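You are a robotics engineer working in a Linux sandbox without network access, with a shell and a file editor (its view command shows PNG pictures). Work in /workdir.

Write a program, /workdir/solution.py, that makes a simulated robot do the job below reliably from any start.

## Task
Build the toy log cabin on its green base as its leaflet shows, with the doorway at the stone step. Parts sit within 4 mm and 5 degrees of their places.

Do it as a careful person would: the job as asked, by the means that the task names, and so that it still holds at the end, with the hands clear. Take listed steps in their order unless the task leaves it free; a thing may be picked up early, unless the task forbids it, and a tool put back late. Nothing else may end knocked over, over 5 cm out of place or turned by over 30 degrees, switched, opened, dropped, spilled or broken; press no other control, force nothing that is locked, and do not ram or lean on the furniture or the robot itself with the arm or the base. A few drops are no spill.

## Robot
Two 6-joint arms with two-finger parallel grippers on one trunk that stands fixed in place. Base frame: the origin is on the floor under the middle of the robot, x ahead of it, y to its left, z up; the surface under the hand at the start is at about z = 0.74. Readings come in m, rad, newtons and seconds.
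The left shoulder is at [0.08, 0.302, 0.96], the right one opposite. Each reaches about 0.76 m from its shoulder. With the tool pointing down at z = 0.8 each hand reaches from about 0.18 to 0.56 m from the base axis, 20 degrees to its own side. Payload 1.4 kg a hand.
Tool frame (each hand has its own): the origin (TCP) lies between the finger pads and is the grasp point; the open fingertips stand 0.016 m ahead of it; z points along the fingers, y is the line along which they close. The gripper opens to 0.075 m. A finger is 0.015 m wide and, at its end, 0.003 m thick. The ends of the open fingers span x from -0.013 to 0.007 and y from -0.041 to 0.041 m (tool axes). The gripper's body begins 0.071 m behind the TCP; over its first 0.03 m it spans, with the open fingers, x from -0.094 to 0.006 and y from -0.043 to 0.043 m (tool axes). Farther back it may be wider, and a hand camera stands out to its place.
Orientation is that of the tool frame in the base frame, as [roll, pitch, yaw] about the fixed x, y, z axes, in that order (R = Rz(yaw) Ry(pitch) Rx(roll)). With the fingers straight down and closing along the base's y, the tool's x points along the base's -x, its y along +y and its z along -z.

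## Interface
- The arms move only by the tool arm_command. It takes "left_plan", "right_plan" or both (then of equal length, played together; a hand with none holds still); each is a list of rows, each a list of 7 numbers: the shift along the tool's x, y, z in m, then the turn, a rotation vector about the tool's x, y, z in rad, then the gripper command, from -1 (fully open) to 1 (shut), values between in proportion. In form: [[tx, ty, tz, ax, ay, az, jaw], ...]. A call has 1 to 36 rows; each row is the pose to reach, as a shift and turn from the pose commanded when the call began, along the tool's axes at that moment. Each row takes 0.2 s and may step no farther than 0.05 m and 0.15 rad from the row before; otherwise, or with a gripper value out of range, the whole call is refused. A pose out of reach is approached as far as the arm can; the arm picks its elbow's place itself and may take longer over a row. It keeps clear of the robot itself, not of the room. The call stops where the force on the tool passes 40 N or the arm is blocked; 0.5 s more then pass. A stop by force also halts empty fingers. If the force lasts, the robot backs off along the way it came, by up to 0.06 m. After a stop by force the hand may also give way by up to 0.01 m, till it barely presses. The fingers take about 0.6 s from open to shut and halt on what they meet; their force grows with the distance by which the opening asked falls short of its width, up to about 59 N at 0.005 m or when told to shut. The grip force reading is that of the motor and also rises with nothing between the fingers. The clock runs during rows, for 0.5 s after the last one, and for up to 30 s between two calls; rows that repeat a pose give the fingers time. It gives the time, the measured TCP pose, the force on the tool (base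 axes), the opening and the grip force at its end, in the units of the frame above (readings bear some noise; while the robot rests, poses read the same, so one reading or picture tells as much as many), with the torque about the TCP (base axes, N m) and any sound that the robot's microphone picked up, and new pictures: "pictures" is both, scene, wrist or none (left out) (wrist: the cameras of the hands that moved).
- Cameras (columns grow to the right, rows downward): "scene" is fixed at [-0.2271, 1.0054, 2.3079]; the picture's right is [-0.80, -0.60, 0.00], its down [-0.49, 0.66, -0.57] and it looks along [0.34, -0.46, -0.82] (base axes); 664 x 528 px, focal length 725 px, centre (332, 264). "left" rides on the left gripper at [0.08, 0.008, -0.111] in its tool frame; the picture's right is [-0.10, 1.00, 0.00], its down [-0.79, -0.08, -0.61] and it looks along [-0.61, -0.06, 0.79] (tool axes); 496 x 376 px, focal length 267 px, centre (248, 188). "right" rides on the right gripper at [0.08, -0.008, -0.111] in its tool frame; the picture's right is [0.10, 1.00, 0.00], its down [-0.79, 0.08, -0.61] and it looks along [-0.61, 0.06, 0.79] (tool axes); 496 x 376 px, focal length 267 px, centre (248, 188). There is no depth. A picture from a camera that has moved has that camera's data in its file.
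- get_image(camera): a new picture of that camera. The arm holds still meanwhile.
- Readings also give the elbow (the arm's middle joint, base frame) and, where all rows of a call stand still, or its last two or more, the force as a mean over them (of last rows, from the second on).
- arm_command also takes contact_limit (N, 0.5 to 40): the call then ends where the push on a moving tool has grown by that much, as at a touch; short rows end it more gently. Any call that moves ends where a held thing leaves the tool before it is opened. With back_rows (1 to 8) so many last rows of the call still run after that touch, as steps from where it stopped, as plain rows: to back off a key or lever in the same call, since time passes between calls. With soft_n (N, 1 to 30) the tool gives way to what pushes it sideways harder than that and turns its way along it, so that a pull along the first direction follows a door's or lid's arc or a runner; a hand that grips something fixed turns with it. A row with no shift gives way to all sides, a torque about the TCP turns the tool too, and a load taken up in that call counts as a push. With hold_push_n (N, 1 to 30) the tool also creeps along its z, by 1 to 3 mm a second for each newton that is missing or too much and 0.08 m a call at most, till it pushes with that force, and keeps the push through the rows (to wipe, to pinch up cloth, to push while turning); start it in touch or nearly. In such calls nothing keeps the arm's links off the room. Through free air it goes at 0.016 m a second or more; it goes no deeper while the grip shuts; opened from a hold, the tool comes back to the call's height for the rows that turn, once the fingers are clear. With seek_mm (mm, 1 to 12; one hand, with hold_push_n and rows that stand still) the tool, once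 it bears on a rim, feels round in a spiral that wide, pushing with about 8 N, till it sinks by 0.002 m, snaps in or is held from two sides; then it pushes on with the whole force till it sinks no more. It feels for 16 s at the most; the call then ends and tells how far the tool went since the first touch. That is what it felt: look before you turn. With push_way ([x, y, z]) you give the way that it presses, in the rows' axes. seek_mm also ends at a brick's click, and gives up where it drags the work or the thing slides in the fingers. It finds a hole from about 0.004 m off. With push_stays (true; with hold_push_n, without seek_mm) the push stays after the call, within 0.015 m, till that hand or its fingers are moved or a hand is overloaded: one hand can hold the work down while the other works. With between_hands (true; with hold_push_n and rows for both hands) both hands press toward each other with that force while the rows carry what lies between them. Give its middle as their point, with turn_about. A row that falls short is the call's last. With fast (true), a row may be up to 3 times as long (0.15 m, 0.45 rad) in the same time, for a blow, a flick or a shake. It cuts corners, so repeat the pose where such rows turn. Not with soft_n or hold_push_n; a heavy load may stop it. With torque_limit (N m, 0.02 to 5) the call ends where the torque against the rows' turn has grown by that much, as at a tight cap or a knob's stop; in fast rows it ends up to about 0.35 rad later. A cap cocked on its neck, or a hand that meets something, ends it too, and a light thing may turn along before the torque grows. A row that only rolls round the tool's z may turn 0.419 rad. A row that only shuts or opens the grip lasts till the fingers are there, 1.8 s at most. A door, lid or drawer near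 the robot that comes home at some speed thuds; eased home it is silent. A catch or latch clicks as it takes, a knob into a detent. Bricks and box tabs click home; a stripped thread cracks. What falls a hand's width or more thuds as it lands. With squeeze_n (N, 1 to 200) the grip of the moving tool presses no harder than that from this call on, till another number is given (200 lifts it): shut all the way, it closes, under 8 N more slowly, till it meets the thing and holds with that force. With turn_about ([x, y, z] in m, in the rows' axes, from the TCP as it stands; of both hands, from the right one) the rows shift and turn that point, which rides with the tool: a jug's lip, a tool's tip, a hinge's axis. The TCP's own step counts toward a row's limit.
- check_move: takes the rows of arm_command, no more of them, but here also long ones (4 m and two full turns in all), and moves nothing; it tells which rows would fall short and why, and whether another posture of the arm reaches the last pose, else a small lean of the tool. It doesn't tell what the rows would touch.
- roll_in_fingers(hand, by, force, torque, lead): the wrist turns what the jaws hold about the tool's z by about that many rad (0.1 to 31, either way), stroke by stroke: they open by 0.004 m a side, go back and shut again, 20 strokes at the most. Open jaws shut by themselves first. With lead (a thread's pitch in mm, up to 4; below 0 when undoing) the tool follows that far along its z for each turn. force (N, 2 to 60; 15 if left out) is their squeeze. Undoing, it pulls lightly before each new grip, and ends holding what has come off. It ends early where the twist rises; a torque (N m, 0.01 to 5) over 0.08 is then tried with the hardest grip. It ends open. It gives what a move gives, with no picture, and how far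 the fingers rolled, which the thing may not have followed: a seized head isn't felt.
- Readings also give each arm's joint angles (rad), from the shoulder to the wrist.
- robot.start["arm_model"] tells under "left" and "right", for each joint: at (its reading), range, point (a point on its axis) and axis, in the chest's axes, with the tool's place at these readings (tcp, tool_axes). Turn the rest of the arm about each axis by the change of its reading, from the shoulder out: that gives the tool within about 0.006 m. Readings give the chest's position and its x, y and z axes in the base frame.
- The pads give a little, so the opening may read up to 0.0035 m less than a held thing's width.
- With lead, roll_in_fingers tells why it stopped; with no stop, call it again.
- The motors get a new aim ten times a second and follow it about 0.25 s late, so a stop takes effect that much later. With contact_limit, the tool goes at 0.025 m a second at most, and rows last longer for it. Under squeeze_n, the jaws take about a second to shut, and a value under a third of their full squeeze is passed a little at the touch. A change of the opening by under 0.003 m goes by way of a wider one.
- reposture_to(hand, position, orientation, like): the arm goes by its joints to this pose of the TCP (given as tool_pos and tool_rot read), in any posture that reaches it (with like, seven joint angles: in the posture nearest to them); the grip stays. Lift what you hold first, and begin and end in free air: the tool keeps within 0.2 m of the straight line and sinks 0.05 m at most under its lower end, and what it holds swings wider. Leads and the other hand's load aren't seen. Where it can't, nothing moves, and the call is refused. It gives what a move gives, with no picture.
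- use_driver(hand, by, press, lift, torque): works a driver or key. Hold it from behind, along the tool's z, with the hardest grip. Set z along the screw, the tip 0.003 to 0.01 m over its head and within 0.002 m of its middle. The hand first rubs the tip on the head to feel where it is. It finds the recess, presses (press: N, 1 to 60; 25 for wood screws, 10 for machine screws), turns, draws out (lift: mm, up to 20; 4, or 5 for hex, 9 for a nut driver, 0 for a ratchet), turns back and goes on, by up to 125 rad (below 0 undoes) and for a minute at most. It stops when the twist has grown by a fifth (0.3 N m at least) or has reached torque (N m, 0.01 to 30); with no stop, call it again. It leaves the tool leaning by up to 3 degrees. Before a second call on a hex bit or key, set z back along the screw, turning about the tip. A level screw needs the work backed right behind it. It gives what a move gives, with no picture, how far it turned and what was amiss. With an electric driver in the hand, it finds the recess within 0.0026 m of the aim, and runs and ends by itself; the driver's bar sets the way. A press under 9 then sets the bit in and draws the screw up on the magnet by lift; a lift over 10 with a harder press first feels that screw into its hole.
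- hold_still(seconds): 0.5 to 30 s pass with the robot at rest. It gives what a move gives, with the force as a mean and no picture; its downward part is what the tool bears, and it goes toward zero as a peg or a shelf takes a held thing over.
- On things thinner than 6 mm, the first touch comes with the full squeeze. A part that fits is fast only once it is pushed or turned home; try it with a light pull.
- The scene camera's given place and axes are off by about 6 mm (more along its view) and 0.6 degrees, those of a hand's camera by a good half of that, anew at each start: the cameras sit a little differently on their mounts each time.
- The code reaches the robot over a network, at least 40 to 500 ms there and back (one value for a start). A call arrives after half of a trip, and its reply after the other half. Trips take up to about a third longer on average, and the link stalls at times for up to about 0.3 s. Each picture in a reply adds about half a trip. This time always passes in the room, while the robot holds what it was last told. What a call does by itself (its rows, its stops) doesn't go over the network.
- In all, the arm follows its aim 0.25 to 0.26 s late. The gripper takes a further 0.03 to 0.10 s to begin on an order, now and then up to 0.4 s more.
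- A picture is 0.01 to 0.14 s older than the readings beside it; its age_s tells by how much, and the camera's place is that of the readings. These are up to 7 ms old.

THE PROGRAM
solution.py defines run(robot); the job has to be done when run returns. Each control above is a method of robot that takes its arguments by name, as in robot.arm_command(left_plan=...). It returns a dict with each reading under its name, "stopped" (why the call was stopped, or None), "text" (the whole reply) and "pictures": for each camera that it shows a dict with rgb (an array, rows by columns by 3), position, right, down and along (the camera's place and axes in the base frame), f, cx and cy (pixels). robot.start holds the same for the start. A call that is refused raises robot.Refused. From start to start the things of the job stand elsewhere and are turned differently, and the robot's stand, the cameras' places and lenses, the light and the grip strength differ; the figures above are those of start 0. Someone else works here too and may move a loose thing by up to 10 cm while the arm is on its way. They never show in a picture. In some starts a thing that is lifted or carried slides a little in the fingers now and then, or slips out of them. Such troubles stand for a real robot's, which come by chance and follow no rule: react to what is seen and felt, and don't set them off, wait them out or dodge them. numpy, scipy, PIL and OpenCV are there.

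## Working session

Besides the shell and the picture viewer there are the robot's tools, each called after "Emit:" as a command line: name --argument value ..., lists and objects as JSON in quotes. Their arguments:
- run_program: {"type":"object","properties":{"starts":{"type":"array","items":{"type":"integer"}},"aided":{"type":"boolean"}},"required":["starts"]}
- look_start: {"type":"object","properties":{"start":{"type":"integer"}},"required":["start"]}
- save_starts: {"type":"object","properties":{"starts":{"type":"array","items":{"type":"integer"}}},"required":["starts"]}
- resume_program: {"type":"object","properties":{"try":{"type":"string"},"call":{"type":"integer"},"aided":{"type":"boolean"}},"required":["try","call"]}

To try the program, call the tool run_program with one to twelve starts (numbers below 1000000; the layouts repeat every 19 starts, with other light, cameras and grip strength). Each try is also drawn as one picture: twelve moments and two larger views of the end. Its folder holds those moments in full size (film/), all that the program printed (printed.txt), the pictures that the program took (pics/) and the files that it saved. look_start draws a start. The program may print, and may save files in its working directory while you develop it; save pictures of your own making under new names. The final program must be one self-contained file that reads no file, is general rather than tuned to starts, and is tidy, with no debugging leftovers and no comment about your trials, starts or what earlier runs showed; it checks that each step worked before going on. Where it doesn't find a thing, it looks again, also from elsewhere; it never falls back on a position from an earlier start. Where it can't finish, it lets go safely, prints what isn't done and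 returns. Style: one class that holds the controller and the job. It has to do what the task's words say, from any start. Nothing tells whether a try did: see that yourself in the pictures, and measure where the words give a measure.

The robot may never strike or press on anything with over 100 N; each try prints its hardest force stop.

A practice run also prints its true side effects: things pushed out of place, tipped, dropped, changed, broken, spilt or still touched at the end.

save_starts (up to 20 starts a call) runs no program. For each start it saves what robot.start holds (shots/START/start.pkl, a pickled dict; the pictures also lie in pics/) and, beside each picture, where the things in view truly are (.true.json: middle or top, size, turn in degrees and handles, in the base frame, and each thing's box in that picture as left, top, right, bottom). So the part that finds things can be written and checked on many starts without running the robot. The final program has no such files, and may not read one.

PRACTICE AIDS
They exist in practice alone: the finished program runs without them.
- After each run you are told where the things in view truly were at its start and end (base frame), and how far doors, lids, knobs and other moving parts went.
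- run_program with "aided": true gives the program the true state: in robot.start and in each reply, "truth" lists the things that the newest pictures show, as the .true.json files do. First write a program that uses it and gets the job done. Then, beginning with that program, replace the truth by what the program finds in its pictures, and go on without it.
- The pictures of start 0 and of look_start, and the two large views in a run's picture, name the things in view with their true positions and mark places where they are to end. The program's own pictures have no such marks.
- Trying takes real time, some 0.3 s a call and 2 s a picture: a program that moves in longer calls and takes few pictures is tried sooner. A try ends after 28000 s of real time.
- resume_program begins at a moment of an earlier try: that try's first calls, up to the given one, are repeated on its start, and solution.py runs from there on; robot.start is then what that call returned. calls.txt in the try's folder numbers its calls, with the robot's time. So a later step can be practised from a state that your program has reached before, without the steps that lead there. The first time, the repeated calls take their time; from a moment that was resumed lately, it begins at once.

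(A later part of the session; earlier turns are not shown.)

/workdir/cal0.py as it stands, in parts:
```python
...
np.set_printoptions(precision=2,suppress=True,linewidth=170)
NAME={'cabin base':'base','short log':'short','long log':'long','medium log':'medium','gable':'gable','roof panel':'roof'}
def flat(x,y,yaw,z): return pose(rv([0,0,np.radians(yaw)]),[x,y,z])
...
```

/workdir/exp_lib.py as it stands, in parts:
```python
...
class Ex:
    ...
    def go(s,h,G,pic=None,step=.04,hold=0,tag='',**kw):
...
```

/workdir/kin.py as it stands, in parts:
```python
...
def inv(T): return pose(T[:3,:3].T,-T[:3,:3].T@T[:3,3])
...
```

View /workdir/v/a.png

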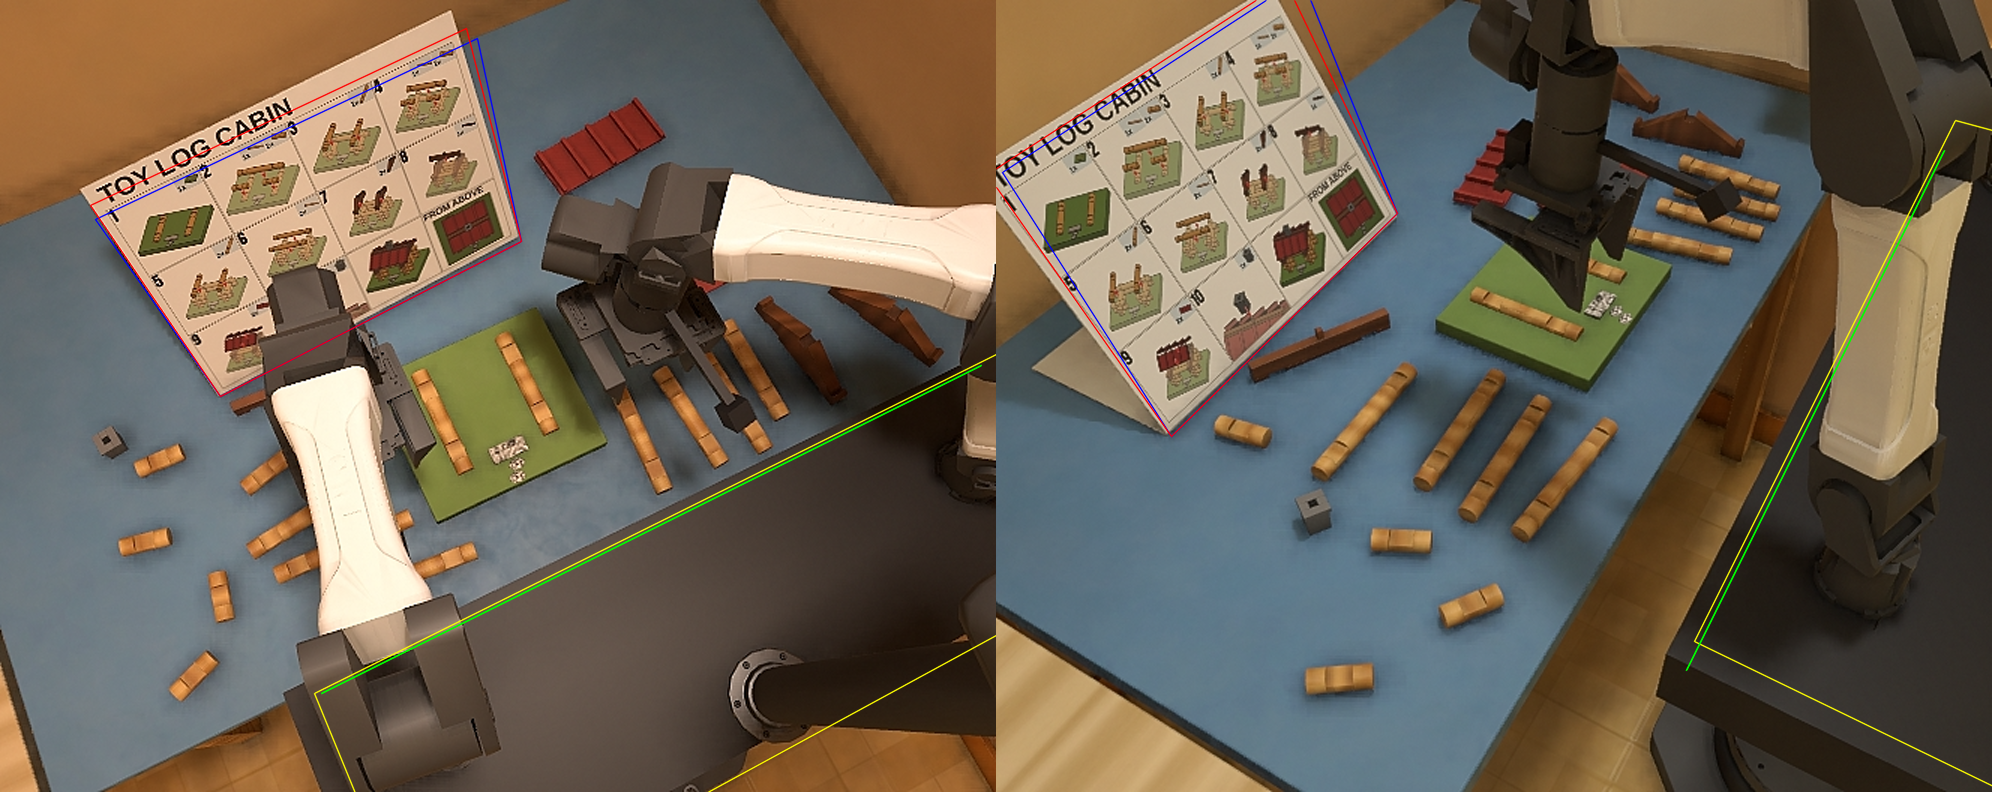

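```bash
mkdir -p /workdir/src && cd /workdir
cat > src/a_geometry.py <<'E'
"""Builds the toy log cabin.

The hand cameras are matched against models of the parts, edge by edge. One Kalman filter
holds the places of the parts together with the errors of the arms and the camera mounts.
Each part is gripped so that both its pick and its place are in reach, steered over its seat
by sight, lowered, and checked after the fingers have let go.
"""
from functools import lru_cache
from itertools import product
from types import SimpleNamespace as Record

import cv2
import numpy as np
from numpy.linalg import inv, norm

MM = 1e-3
DEG = np.pi / 180
TABLE_Z = 0.74
UP = np.array([0.0, 0.0, 1.0])


# Rigid motions. A pose is a 4 x 4 matrix, a twist is a shift followed by a rotation vector.

def skew(v):
    return np.cross(np.eye(3), np.asarray(v, float)[..., None, :])


def unit(v):
    return v / np.maximum(norm(v, axis=-1, keepdims=True), 1e-12)


def pose(shift=(0, 0, 0), turn=(0, 0, 0)):
    shift, turn = np.broadcast_arrays(np.asarray(shift, float), np.asarray(turn, float))
    angle, k = norm(turn, axis=-1)[..., None, None] / np.pi, skew(turn)
    result = np.tile(np.eye(4), (*shift.shape[:-1], 1, 1))
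    result[..., :3, :3] += np.sinc(angle) * k + np.sinc(angle / 2) ** 2 / 2 * (k @ k)
    result[..., :3, 3] = shift
    return result


def turned(axis, degrees):
    return pose(turn=np.multiply.outer(np.asarray(degrees) * DEG, np.eye(3)['xyz'.index(axis)]))


def moved(start, twist):
    twist = np.asarray(twist, float)
    return start @ pose(twist[..., :3], twist[..., 3:])


def twist_to(start, end):
    """The twist, in the axes of start, that leads from start to end."""
    d = inv(start) @ end
    sine = (d[..., [2, 0, 1], [1, 2, 0]] - d[..., [1, 2, 0], [2, 0, 1]]) / 2
    cosine = (d[..., 0, 0] + d[..., 1, 1] + d[..., 2, 2] - 1) / 2
    angle = np.arctan2(norm(sine, axis=-1), cosine)
    return np.concatenate([d[..., :3, 3], unit(sine + 1e-15) * angle[..., None]], -1)


def adjoint(frame):
    turn = frame[:3, :3]
    return np.block([[turn, skew(frame[:3, 3]) @ turn], [np.zeros((3, 3)), turn]])


def carry(frame, points):
    """Points (n x 3) given in a frame, or in each of many, in the axes of its parent."""
    return points @ np.swapaxes(frame[..., :3, :3], -1, -2) + frame[..., None, :3, 3]


def spread(x, y, z, roll, pitch, yaw):
    """A size for each way of moving, given in mm and degrees."""
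    return np.array([x * MM, y * MM, z * MM, roll * DEG, pitch * DEG, yaw * DEG])


# Shapes: unions of convex pieces, drawn up in mm.

TABLE, GREEN, WOOD, BROWN, RED, GREY, STONE, FINGER, HIDDEN = range(9)


def piece(low, high, colour):
    """The convex solid between two polygons with matching corners."""
    low, high = np.array(low) * MM, np.array(high) * MM
    middle, count = (low + high).mean(0) / 2, len(low)
    sides = unit(np.cross(np.roll(low, -1, 0) - low, high - low))
    sides *= np.sign(((low - middle) * sides).sum(1))[:, None]
    cap = unit(np.cross(low[1] - low[0], low[2] - low[0]))
    cap = np.tile(cap * np.sign((high[0] - low[0]) @ cap), (count, 1))
    normals = np.vstack([sides, -cap[0], cap[0]])
    edges = np.stack([np.vstack([low, low, high]),
                      np.vstack([high, np.roll(low, -1, 0), np.roll(high, -1, 0)]),
                      np.vstack([sides, sides, sides]),
                      np.vstack([np.roll(sides, 1, 0), -cap, cap])], 1)
    return Record(corners=np.vstack([low, high]), normals=normals, edges=edges, colour=colour,
                  offsets=(normals * np.vstack([low, low[0], high[0]])).sum(1))


def prism(outline, axis, span, colour, at=(0, 0, 0)):
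    outline = np.array(outline, float)
    return piece(*[np.insert(outline, axis, end, 1) + at for end in span], colour)


def block(x, y, z, colour):
    return prism([(x[0], y[0]), (x[1], y[0]), (x[1], y[1]), (x[0], y[1])], 2, z, colour)


def both(size):
    return (-size, size)


def shape(pieces, turns=2):
    corners = np.unique(np.vstack([p.corners for p in pieces]).round(6), axis=0)
    low, high = corners.min(0), corners.max(0)
    return Record(pieces=pieces, corners=corners, edges=np.vstack([p.edges for p in pieces]),
                  middle=(low + high) / 2, half=(high - low) / 2, colour=pieces[0].colour,
                  symmetries=turned('z', np.arange(turns) * 360 / turns))


D = dict(r=10.5, lh=9.5, nz=4.75, nw=11.3, X=55, Y=40, ll=82, lm=67, ls=27, bt=20, by=10, sz=22,
         sx=21.5, sy0=-63, sy1=-44, sh=6, gt=9, gn=11.3, gd=4.5, gs=6.9, gf=39.5, gh=49.4, gx=66.8,
         gz=14.7, glx=70, glz=21.8, gez=18.8, rl=82, rw=6, rh=21.8, rn=10.3, rd=4.2, pw=3.4, ph=12,
         cw=11, cc=12.9, ch=30.5, ct=4.6, co=4.25, fz0=5.3, fz1=10, fz2=18, fr=2.6, fp=38, fe=76,
         fl=82, fw=33.3, fcx=40, fcw=3, fcy=28)


def log_pieces(P, half, notches, axis=0, at=(0, 0, 0), bottom=-99):
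    cuts = [-half, *[n + side for n in notches for side in both(P['nw'])], half]
    pieces = []
    for i, span in enumerate(zip(cuts, cuts[1:])):
        top, corners = (P['nz'], 5) if i % 2 else (P['lh'], 9)
        angles = np.linspace(*np.arcsin(np.array([max(-top, bottom), top]) / P['r']), corners)
        side = P['r'] * np.c_[np.cos(angles), np.sin(angles)]
        pieces.append(prism(np.vstack([side, side[::-1] * [-1, 1]]), axis, span, WOOD, at))
    return pieces


def shapes(P):
    S = {}
    S['long log'] = shape(log_pieces(P, P['ll'], both(P['X'])))
    S['medium log'] = shape(log_pieces(P, P['lm'], both(P['Y'])))
    S['short log'] = shape(log_pieces(P, P['ls'], [0]))
    b = [block(both(110), (-95 - P['by'], 95 - P['by']), (0, P['bt']), GREEN),
         block(both(P['sx']), (P['sy0'] - 10, P['sy1'] - 10), (P['bt'], P['bt'] + P['sh']), STONE),
         block(both(12), (-104, P['sy0'] - 10), (P['bt'], P['bt'] + 1), HIDDEN)]
    for x in both(P['X']):
        b += log_pieces(P, P['lm'], both(P['Y']), 1, (x, 0, P['sz']), P['bt'] - P['sz'])
    S['base'] = shape(b)
    g = [block(both(P['gs']), both(P['gt']), (P['gd'], P['gf']), BROWN),
         block(both(P['Y'] - P['gn']), both(P['gt']), (0, P['gd']), BROWN)]
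    for s in both(1):
        for o in ([(P['gs'], P['gd']), (P['gx'], P['gd']), (P['gx'], P['gz']), (P['gs'], P['gh'])],
                  [(P['gx'], P['gd']), (76, P['gd']), (76, P['gez']), (P['glx'], P['glz']), (P['gx'], P['gz'])],
                  [(P['Y'] + P['gn'], 0), (76, 0), (76, P['gd']), (P['Y'] + P['gn'], P['gd'])]):
            g.append(prism(np.array(o) * [s, 1], 1, both(P['gt']), BROWN))
    S['gable'] = shape(g)
    S['ridge beam'] = shape([block(both(P['rl']), both(P['rw']), (P['rd'], P['rh']), BROWN),
                             block(both(P['pw']), both(P['pw']), (P['rh'], P['rh'] + P['ph']), BROWN)]
                            + [block(x, both(P['rw']), (0, P['rd']), BROWN) for x in
                               [(-P['rl'], -P['X'] - P['rn']), both(P['X'] - P['rn']), (P['X'] + P['rn'], P['rl'])]])
    c, z = [block(both(P['cw']), both(P['cw']), (0, P['ch'] - P['ct']), GREY)], (P['ch'] - P['ct'], P['ch'])
    for s in both(1):
        c += [block((s * P['co'], s * P['cc']), both(P['cc']), z, GREY),
              block(both(P['co']), (s * P['co'], s * P['cc']), z, GREY)]
    S['chimney'] = shape(c, 4)
    S['roof panel'] = shape([block(both(P['fl']), both(P['fw']), (P['fz0'], P['fz1']), RED)]
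                            + [block((x - P['fr'], x + P['fr']), both(P['fw']), (P['fz1'], P['fz2']), RED)
                               for x in (-P['fe'], -P['fp'], 0, P['fp'], P['fe'])]
                            + [block((x - P['fcw'], x + P['fcw']), both(P['fcy']), (0, P['fz0']), RED)
                               for x in both(P['fcx'])])
    return S


SHAPES = shapes(D)

# Sections of a finger: z, front x, back x, and inner and outer y beyond half the opening.
FINGER_SECTIONS = np.array([[16, 5.2, -5.1, 0, 2.6], [11.9, 5.5, -10.4, 0, 3.2],
                            [-10.6, 5.2, -29.2, 0.6, 7.5], [-30, 5.6, -43.3, 1.4, 15.2],
                            [-54, 4.9, -57, 2, 26]])


def finger_rings(width, side):
    return np.array([[(x, side * (y + width / MM / 2), z)
                      for x, y in ((front, inner), (back, inner), (back, outer), (front, outer))]
                     for z, front, back, inner, outer in FINGER_SECTIONS])


@lru_cache(64)
def hand_shape(width):
    rings = [finger_rings(width, side) for side in both(1)]
    return shape([piece(a, b, FINGER) for ring in rings for a, b in zip(ring, ring[1:])]
                 + [block((-94, 7), both(75), (-100, -54), HIDDEN)])


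@lru_cache(64)
def hand_balls(width):
    """Centres and radii of balls that stand for the hand in tests for room, the fingers first."""
    balls = []
    for side in both(1):
        rings = finger_rings(width, side)
        for ring in np.vstack([rings, (rings[1:-1] + rings[2:]) / 2]):
            count = int((ring[0, 0] - ring[1, 0]) / 8) + 2
            balls += [(*p, 0) for a, b in (ring[:2], ring[2:]) for p in np.linspace(a, b, count)]
    reach = max(43, width / MM / 2 + 20)
    balls += [(x, y, z, 11) for x in np.linspace(-86, -2, 6) for y in np.linspace(-reach, reach, 6)
              for z in (-72, -88)]
    balls += [(84, 0, -115, 19), (50, 0, -115, 10), (20, 0, -115, 10), (-44, 0, -130, 38)]
    return np.array(balls) * MM
E
cat > src/b_vision.py <<'E'


# Vision. A tone is (log red/green, log green/blue, log brightness), with the lit table's
# brightness as zero.

TONES = np.array([(-0.17, -0.05, -0.3), (-0.08, 0.72, -0.3), (0.4, 0.72, -0.2), (0.5, 0.5, -0.8),
                  (1.0, 0.25, -0.7), (0.13, 0.18, -0.8), (0.12, 0.18, 0.1), (0.16, 0.24, -1.1)])
SHADING = np.array([0.06, 0.14, -0.4])
TONE_METRIC = inv(np.outer(SHADING, SHADING) + np.diag([0.06, 0.12, 0.25]) ** 2)


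def tone(rgb):
    logs = np.log(rgb + 5)
    return np.stack([logs[..., 0] - logs[..., 1], logs[..., 1] - logs[..., 2],
                     np.log(rgb.mean(-1) + 12)], -1)


def colour_cast(picture):
    """What has to be taken off a camera's tones, judged from the table."""
    tones = tone(cv2.blur(picture['rgb'].astype(np.float32), (5, 5))).reshape(-1, 3)
    table = tones[(tones[:, 0] < -0.08) & (tones[:, 1] < 0.1)]
    if len(table) < 5000:
        return np.array([0, 0, 4.9])
    lit = table[table[:, 2] >= np.median(table[:, 2])]
    return np.median(lit, 0) - (-0.19, -0.1, 0)


def make_view(picture, cast):
    rgb = picture['rgb'].astype(np.float32)
    a, b, light = np.moveaxis(tone(cv2.GaussianBlur(rgb, (0, 0), 0.7)) - cast, -1, 0)
    labels = np.full(a.shape, GREY, np.uint8)
    labels[a < -0.03 - 0.07 * light] = TABLE
    warm = a > 0.22 - 0.12 * light
    labels[warm] = np.where(b - a + 0.25 * light > 0.08, WOOD, BROWN)[warm]
    labels[(b - 2 * a > 0.5) & (b > 0.3)] = GREEN
    labels[(a > 0.5) & (b < 1.1 * a - 0.4)] = RED
    return Record(rgb=rgb, labels=labels, light=light, focal=picture['f'],
                  centre=np.array([picture['cx'], picture['cy']]), size=np.array(a.shape[::-1]))


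def project(view, points):
    return points[..., :2] / np.maximum(points[..., 2:], 0.005) * view.focal + view.centre


def rays(view, pixels):
    return np.c_[(pixels - view.centre) / view.focal, np.ones(len(pixels))]


def ground(view, camera, pixels, height):
    """Where the rays through these pixels meet a level plane."""
    ways = rays(view, pixels) @ camera[:3, :3].T
    return camera[:3, 3] + ways * ((height - camera[2, 3]) / np.minimum(ways[:, 2:], -0.02))


def sample(image, pixels):
    pixels = (pixels - 0.5).astype(np.float32)
    return cv2.remap(image, pixels[..., 0], pixels[..., 1], cv2.INTER_LINEAR,
                     borderMode=cv2.BORDER_REPLICATE)


def grown(mask, pixels):
    """A mask made wider, or narrower if pixels is negative."""
    disc = cv2.getStructuringElement(cv2.MORPH_ELLIPSE, (2 * abs(pixels) + 1,) * 2)
    return (cv2.dilate if pixels > 0 else cv2.erode)(mask.astype(np.uint8), disc) > 0


def silhouette(view, solid, place):
    """The pixels that a shape covers. Here and below, places are in the camera's frame."""
    mask = np.zeros(view.labels.shape, np.uint8)
    for part in solid.pieces:
        corners = carry(place, part.corners)
        if corners[:, 2].max() > 0.02:
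            hull = cv2.convexHull(((project(view, corners) - 0.5) * 8).astype(np.int32))
            cv2.fillConvexPoly(mask, hull, 1, shift=3)
    return mask > 0


def cast_rays(view, solids, places, pixels):
    """Depth, shape, colour and normal of what lies nearest behind each pixel."""
    ways, count = rays(view, pixels), len(pixels)
    depth, owner = np.full(count, 9.0), np.full(count, -1)
    colour, normal = np.full(count, TABLE), np.zeros((count, 3))

    def within(among, corners):
        box = project(view, corners)
        return among[((pixels[among] >= box.min(0)) & (pixels[among] <= box.max(0))).all(1)]

    for i, (solid, place) in enumerate(zip(solids, places)):
        near = within(np.arange(count), carry(place, solid.corners))
        eye = inv(place)[:3, 3]
        for part in solid.pieces if len(near) else ():
            k = within(near, carry(place, part.corners))
            if not len(k):
                continue
            normals = part.normals @ place[:3, :3].T
            slope = ways[k] @ normals.T + 1e-12
            crossing = (part.offsets - part.normals @ eye) / slope
            entries = np.where(slope < 0, crossing, -9)
            entry = entries.max(1)
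            hit = (entry > 0.01) & (entry < depth[k]) & (entry < np.where(slope > 0, crossing, 9).min(1))
            k = k[hit]
            depth[k], owner[k], colour[k] = entry[hit], i, part.colour
            normal[k] = normals[entries[hit].argmax(1)]
    return depth, owner, colour, normal


def edge_points(view, solid, place, spacing):
    """Points along the contours and creases that face the camera, and their normals in the picture."""
    start, end, one, other = np.moveaxis(solid.edges, 1, 0)
    to_eye = inv(place)[:3, 3] - start
    first, second = (to_eye * one).sum(1) > 0, (to_eye * other).sum(1) > 0
    depth = carry(place, (start + end) / 2)[:, 2]
    shown = np.flatnonzero((first != second) | (first & ((one * other).sum(1) < 0.7)))
    length = norm(end - start, axis=1)[shown] * view.focal / np.maximum(depth[shown], 0.06)
    counts = (length / spacing + shown * 0.618 % 1).astype(int)
    edge = np.repeat(shown, counts)
    along = (np.arange(len(edge)) - np.repeat(counts.cumsum() - counts, counts) + 0.5) / np.repeat(counts, counts)
    points = start[edge] + along[:, None] * (end - start)[edge]
    seen = carry(place, points)
    pixels = project(view, seen)
    way = project(view, carry(place, points + MM * unit(end - start)[edge])) - pixels
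    keep = ((seen[:, 2] > 0.03) & (pixels > 4).all(1) & (pixels < view.size - 4).all(1)
            & (norm(way, axis=1) * seen[:, 2] > 0.35 * MM * view.focal))
    return points[keep], seen[keep], unit(way[keep])[:, ::-1] * [-1, 1]


def visible_edges(view, solids, places):
    """The edge points that nothing hides, with the colours expected on their two sides."""
    found = [edge_points(view, solid, place, 3) for solid, place in zip(solids, places)]
    body = np.repeat(np.arange(len(found)), [len(f[0]) for f in found])
    points, seen, normals = (np.concatenate(x) for x in zip(*found))
    pixels = project(view, seen)
    probes = np.vstack([pixels + step * normals for step in (-0.15, 0.15, -2.2, 2.2)])
    depth, owner, colour, normal = (x.reshape(4, len(body), *x.shape[1:])
                                    for x in cast_rays(view, solids, places, probes))

    def same(i, j):
        return (colour[i] == colour[j]) & ((normal[i] * normal[j]).sum(1) > 0.7)

    shown = (depth[:2].min(0) > seen[:, 2] - 1.2 * MM) & (owner[:2] == body).any(0)
    step = ~same(0, 1) | (owner[0] != owner[1]) | (abs(depth[0] - depth[1]) > 3 * MM)
    alone = np.where(colour[0] != colour[1], (colour[:2] == colour[2:]).all(0), same(0, 2) & same(1, 3))
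    on_finger = (colour == FINGER).any(0)
    finger_rim = (body == 0) & (colour[0] != colour[1])
    keep = shown & step & alone & (colour != HIDDEN).all(0) & (~on_finger | finger_rim)
    contrast = TONES[colour[1, keep]] - TONES[colour[0, keep]]
    gap = (contrast @ TONE_METRIC * contrast).sum(1)
    return Record(body=body[keep], points=points[keep], normals=normals[keep], coloured=gap > 9,
                  filter=contrast @ TONE_METRIC / np.maximum(gap, 1)[:, None])


def find_edges(view, edges, pixels, reach):
    """How far along its normal each edge lies from the given pixel, and how clear it is (0 to 1)."""
    steps = np.arange(-reach - 3, reach + 3.1, 0.5)
    lines = pixels[:, None] + steps[:, None] * edges.normals[:, None]
    along = edges.normals[:, None, ::-1] * [1, -1]
    profile = sum(sample(view.rgb, lines + side * along) for side in (-1, 0, 1)) / 3
    tones = tone(profile)
    change = tones[:, 4:] - tones[:, :-4]
    rise = np.where(edges.coloured[:, None], (change * edges.filter[:, None]).sum(-1),
                    1.5 * abs(change[..., 2]))
    rise, left, right, offsets = rise[:, 4:-4], rise[:, 3:-5], rise[:, 5:-3], steps[6:-6]
    rise = np.where((rise >= right) & (rise > left), rise, 0)
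    best = (np.minimum(rise, 0.6) * np.exp(-(offsets / reach) ** 2)).argmax(1)
    row = np.arange(len(best))

    # The edge lies where the colour is an even mix of the colours on its two sides.
    window = profile[row[:, None], best[:, None] + 6 + np.arange(-4, 5)]
    mix = (window[:, :1] + window[:, -1:]) / 2
    level = np.where(edges.coloured[:, None], ((tone(window) - tone(mix)) * edges.filter[:, None]).sum(-1),
                     ((window - mix) * (window[:, -1:] - mix)).sum(-1))
    crosses = (level[:, :-1] <= 0) & (level[:, 1:] > 0)
    k = np.where(crosses, abs(np.arange(8) - 3.5), 9).argmin(1)
    share = level[row, k] / np.minimum(level[row, k] - level[row, k + 1], -1e-9)
    clear = np.clip((rise[row, best] - 0.12) / 0.25, 0, 1) * crosses.any(1)
    return np.where(clear > 0, offsets[best] + (k - 4 + share) / 2, 0), clear


def edge_motion(view, edges, places):
    """The pixel of each edge point, and how a twist of its body moves it along its normal."""
    frames = places[edges.body]
    seen = carry(frames, edges.points[:, None])[:, 0]
    slope = np.c_[edges.normals, -(edges.normals * seen[:, :2]).sum(1) / seen[:, 2]] * view.focal / seen[:, 2:]
    slope = (slope[:, None] @ frames[:, :3, :3])[:, 0]
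    return project(view, seen), np.c_[slope, np.cross(edges.points, slope)]


def overlap(view, worth, corners, places):
    """The sum of worth under the convex outline of these corners, for each of several places."""
    sums = []
    for outline in np.clip(project(view, carry(places, corners)) - 0.5, -2000, 2000):
        low = np.clip(outline.min(0).astype(int), 0, view.size - 1)
        high = np.clip(outline.max(0).astype(int) + 2, low + 1, view.size)
        mask = np.zeros((high - low)[::-1], np.uint8)
        cv2.fillConvexPoly(mask, cv2.convexHull(((outline - low) * 8).astype(np.int32)), 1, shift=3)
        sums.append(np.vdot(worth[low[1]:high[1], low[0]:high[0]], mask))
    return np.array(sums)


def climb(view, worth, corners, place, steps):
    """Moves a shape by ever smaller twists for as long as its overlap grows."""
    steps = np.vstack([np.zeros(6), steps, -steps])
    for scale in (1, 0.5, 0.25, 0.12):
        for _ in range(15):
            places = moved(place, steps * scale)
            scores = overlap(view, worth, corners, places)
            place = places[scores.argmax()]
            if scores.argmax() == 0:
                break
    return scores.max(), place


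def colour_worth(view, colour, unknown):
    """How much each pixel speaks for a thing of this colour lying there."""
    table = np.full(HIDDEN, -1, np.float32)
    if colour in (WOOD, BROWN):
        table[[WOOD, BROWN]] = 0.5
    elif colour == GREEN:
        table[[WOOD, BROWN, GREY]] = 0
    table[colour] = 1
    return table[view.labels] * ~unknown
E
```

```text
(no output)
```

```bash
cd /workdir; ls; cat src/a_geometry.py
```

```text
b9.pkl
c9.pkl
cal0.py
cal1.py
cal2.py
cal3.py
col0.py
col1.py
col2.py
cols.npy
e1.py
e2.py
e3.py
e4.py
err0.py
err1.py
exp_lib.py
f.pkl
kin.py
m1.py
mont.py
pics
runs
scams.pkl
shots
solution.py
src
start0
top0.py
v
vis0.py
"""Builds the toy log cabin.

The hand cameras are matched against models of the parts, edge by edge. One Kalman filter
holds the places of the parts together with the errors of the arms and the camera mounts.
Each part is gripped so that both its pick and its place are in reach, steered over its seat
by sight, lowered, and checked after the fingers have let go.
"""
from functools import lru_cache
from itertools import product
from types import SimpleNamespace as Record

import cv2
import numpy as np
from numpy.linalg import inv, norm

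MM = 1e-3
DEG = np.pi / 180
TABLE_Z = 0.74
UP = np.array([0.0, 0.0, 1.0])


# Rigid motions. A pose is a 4 x 4 matrix, a twist is a shift followed by a rotation vector.

def skew(v):
    return np.cross(np.eye(3), np.asarray(v, float)[..., None, :])


def unit(v):
    return v / np.maximum(norm(v, axis=-1, keepdims=True), 1e-12)


def pose(shift=(0, 0, 0), turn=(0, 0, 0)):
    shift, turn = np.broadcast_arrays(np.asarray(shift, float), np.asarray(turn, float))
    angle, k = norm(turn, axis=-1)[..., None, None] / np.pi, skew(turn)
    result = np.tile(np.eye(4), (*shift.shape[:-1], 1, 1))
    result[..., :3, :3] += np.sinc(angle) * k + np.sinc(angle / 2) ** 2 / 2 * (k @ k)
    result[..., :3, 3] = shift
    return result


def turned(axis, degrees):
    return pose(turn=np.multiply.outer(np.asarray(degrees) * DEG, np.eye(3)['xyz'.index(axis)]))


def moved(start, twist):
    twist = np.asarray(twist, float)
    return start @ pose(twist[..., :3], twist[..., 3:])


def twist_to(start, end):
    """The twist, in the axes of start, that leads from start to end."""
    d = inv(start) @ end
    sine = (d[..., [2, 0, 1], [1, 2, 0]] - d[..., [1, 2, 0], [2, 0, 1]]) / 2
    cosine = (d[..., 0, 0] + d[..., 1, 1] + d[..., 2, 2] - 1) / 2
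    angle = np.arctan2(norm(sine, axis=-1), cosine)
    return np.concatenate([d[..., :3, 3], unit(sine + 1e-15) * angle[..., None]], -1)


def adjoint(frame):
    turn = frame[:3, :3]
    return np.block([[turn, skew(frame[:3, 3]) @ turn], [np.zeros((3, 3)), turn]])


def carry(frame, points):
    """Points (n x 3) given in a frame, or in each of many, in the axes of its parent."""
    return points @ np.swapaxes(frame[..., :3, :3], -1, -2) + frame[..., None, :3, 3]


def spread(x, y, z, roll, pitch, yaw):
    """A size for each way of moving, given in mm and degrees."""
    return np.array([x * MM, y * MM, z * MM, roll * DEG, pitch * DEG, yaw * DEG])


# Shapes: unions of convex pieces, drawn up in mm.

TABLE, GREEN, WOOD, BROWN, RED, GREY, STONE, FINGER, HIDDEN = range(9)


def piece(low, high, colour):
    """The convex solid between two polygons with matching corners."""
    low, high = np.array(low) * MM, np.array(high) * MM
    middle, count = (low + high).mean(0) / 2, len(low)
    sides = unit(np.cross(np.roll(low, -1, 0) - low, high - low))
    sides *= np.sign(((low - middle) * sides).sum(1))[:, None]
    cap = unit(np.cross(low[1] - low[0], low[2] - low[0]))
    cap = np.tile(cap * np.sign((high[0] - low[0]) @ cap), (count, 1))
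    normals = np.vstack([sides, -cap[0], cap[0]])
    edges = np.stack([np.vstack([low, low, high]),
                      np.vstack([high, np.roll(low, -1, 0), np.roll(high, -1, 0)]),
                      np.vstack([sides, sides, sides]),
                      np.vstack([np.roll(sides, 1, 0), -cap, cap])], 1)
    return Record(corners=np.vstack([low, high]), normals=normals, edges=edges, colour=colour,
                  offsets=(normals * np.vstack([low, low[0], high[0]])).sum(1))


def prism(outline, axis, span, colour, at=(0, 0, 0)):
    outline = np.array(outline, float)
    return piece(*[np.insert(outline, axis, end, 1) + at for end in span], colour)


def block(x, y, z, colour):
    return prism([(x[0], y[0]), (x[1], y[0]), (x[1], y[1]), (x[0], y[1])], 2, z, colour)


def both(size):
    return (-size, size)


def shape(pieces, turns=2):
    corners = np.unique(np.vstack([p.corners for p in pieces]).round(6), axis=0)
    low, high = corners.min(0), corners.max(0)
    return Record(pieces=pieces, corners=corners, edges=np.vstack([p.edges for p in pieces]),
                  middle=(low + high) / 2, half=(high - low) / 2, colour=pieces[0].colour,
                  symmetries=turned('z', np.arange(turns) * 360 / turns))


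D = dict(r=10.5, lh=9.5, nz=4.75, nw=11.3, X=55, Y=40, ll=82, lm=67, ls=27, bt=20, by=10, sz=22,
         sx=21.5, sy0=-63, sy1=-44, sh=6, gt=9, gn=11.3, gd=4.5, gs=6.9, gf=39.5, gh=49.4, gx=66.8,
         gz=14.7, glx=70, glz=21.8, gez=18.8, rl=82, rw=6, rh=21.8, rn=10.3, rd=4.2, pw=3.4, ph=12,
         cw=11, cc=12.9, ch=30.5, ct=4.6, co=4.25, fz0=5.3, fz1=10, fz2=18, fr=2.6, fp=38, fe=76,
         fl=82, fw=33.3, fcx=40, fcw=3, fcy=28)


def log_pieces(P, half, notches, axis=0, at=(0, 0, 0), bottom=-99):
    cuts = [-half, *[n + side for n in notches for side in both(P['nw'])], half]
    pieces = []
    for i, span in enumerate(zip(cuts, cuts[1:])):
        top, corners = (P['nz'], 5) if i % 2 else (P['lh'], 9)
        angles = np.linspace(*np.arcsin(np.array([max(-top, bottom), top]) / P['r']), corners)
        side = P['r'] * np.c_[np.cos(angles), np.sin(angles)]
        pieces.append(prism(np.vstack([side, side[::-1] * [-1, 1]]), axis, span, WOOD, at))
    return pieces


def shapes(P):
    S = {}
    S['long log'] = shape(log_pieces(P, P['ll'], both(P['X'])))
    S['medium log'] = shape(log_pieces(P, P['lm'], both(P['Y'])))
    S['short log'] = shape(log_pieces(P, P['ls'], [0]))
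    b = [block(both(110), (-95 - P['by'], 95 - P['by']), (0, P['bt']), GREEN),
         block(both(P['sx']), (P['sy0'] - 10, P['sy1'] - 10), (P['bt'], P['bt'] + P['sh']), STONE),
         block(both(12), (-104, P['sy0'] - 10), (P['bt'], P['bt'] + 1), HIDDEN)]
    for x in both(P['X']):
        b += log_pieces(P, P['lm'], both(P['Y']), 1, (x, 0, P['sz']), P['bt'] - P['sz'])
    S['base'] = shape(b)
    g = [block(both(P['gs']), both(P['gt']), (P['gd'], P['gf']), BROWN),
         block(both(P['Y'] - P['gn']), both(P['gt']), (0, P['gd']), BROWN)]
    for s in both(1):
        for o in ([(P['gs'], P['gd']), (P['gx'], P['gd']), (P['gx'], P['gz']), (P['gs'], P['gh'])],
                  [(P['gx'], P['gd']), (76, P['gd']), (76, P['gez']), (P['glx'], P['glz']), (P['gx'], P['gz'])],
                  [(P['Y'] + P['gn'], 0), (76, 0), (76, P['gd']), (P['Y'] + P['gn'], P['gd'])]):
            g.append(prism(np.array(o) * [s, 1], 1, both(P['gt']), BROWN))
    S['gable'] = shape(g)
    S['ridge beam'] = shape([block(both(P['rl']), both(P['rw']), (P['rd'], P['rh']), BROWN),
                             block(both(P['pw']), both(P['pw']), (P['rh'], P['rh'] + P['ph']), BROWN)]
                            + [block(x, both(P['rw']), (0, P['rd']), BROWN) for x in
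                               [(-P['rl'], -P['X'] - P['rn']), both(P['X'] - P['rn']), (P['X'] + P['rn'], P['rl'])]])
    c, z = [block(both(P['cw']), both(P['cw']), (0, P['ch'] - P['ct']), GREY)], (P['ch'] - P['ct'], P['ch'])
    for s in both(1):
        c += [block((s * P['co'], s * P['cc']), both(P['cc']), z, GREY),
              block(both(P['co']), (s * P['co'], s * P['cc']), z, GREY)]
    S['chimney'] = shape(c, 4)
    S['roof panel'] = shape([block(both(P['fl']), both(P['fw']), (P['fz0'], P['fz1']), RED)]
                            + [block((x - P['fr'], x + P['fr']), both(P['fw']), (P['fz1'], P['fz2']), RED)
                               for x in (-P['fe'], -P['fp'], 0, P['fp'], P['fe'])]
                            + [block((x - P['fcw'], x + P['fcw']), both(P['fcy']), (0, P['fz0']), RED)
                               for x in both(P['fcx'])])
    return S


SHAPES = shapes(D)

# Sections of a finger: z, front x, back x, and inner and outer y beyond half the opening.
FINGER_SECTIONS = np.array([[16, 5.2, -5.1, 0, 2.6], [11.9, 5.5, -10.4, 0, 3.2],
                            [-10.6, 5.2, -29.2, 0.6, 7.5], [-30, 5.6, -43.3, 1.4, 15.2],
                            [-54, 4.9, -57, 2, 26]])


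def finger_rings(width, side):
    return np.array([[(x, side * (y + width / MM / 2), z)
                      for x, y in ((front, inner), (back, inner), (back, outer), (front, outer))]
                     for z, front, back, inner, outer in FINGER_SECTIONS])


@lru_cache(64)
def hand_shape(width):
    rings = [finger_rings(width, side) for side in both(1)]
    return shape([piece(a, b, FINGER) for ring in rings for a, b in zip(ring, ring[1:])]
                 + [block((-94, 7), both(75), (-100, -54), HIDDEN)])


@lru_cache(64)
def hand_balls(width):
    """Centres and radii of balls that stand for the hand in tests for room, the fingers first."""
    balls = []
    for side in both(1):
        rings = finger_rings(width, side)
        for ring in np.vstack([rings, (rings[1:-1] + rings[2:]) / 2]):
            count = int((ring[0, 0] - ring[1, 0]) / 8) + 2
            balls += [(*p, 0) for a, b in (ring[:2], ring[2:]) for p in np.linspace(a, b, count)]
    reach = max(43, width / MM / 2 + 20)
    balls += [(x, y, z, 11) for x in np.linspace(-86, -2, 6) for y in np.linspace(-reach, reach, 6)
              for z in (-72, -88)]
    balls += [(84, 0, -115, 19), (50, 0, -115, 10), (20, 0, -115, 10), (-44, 0, -130, 38)]
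    return np.array(balls) * MM
```

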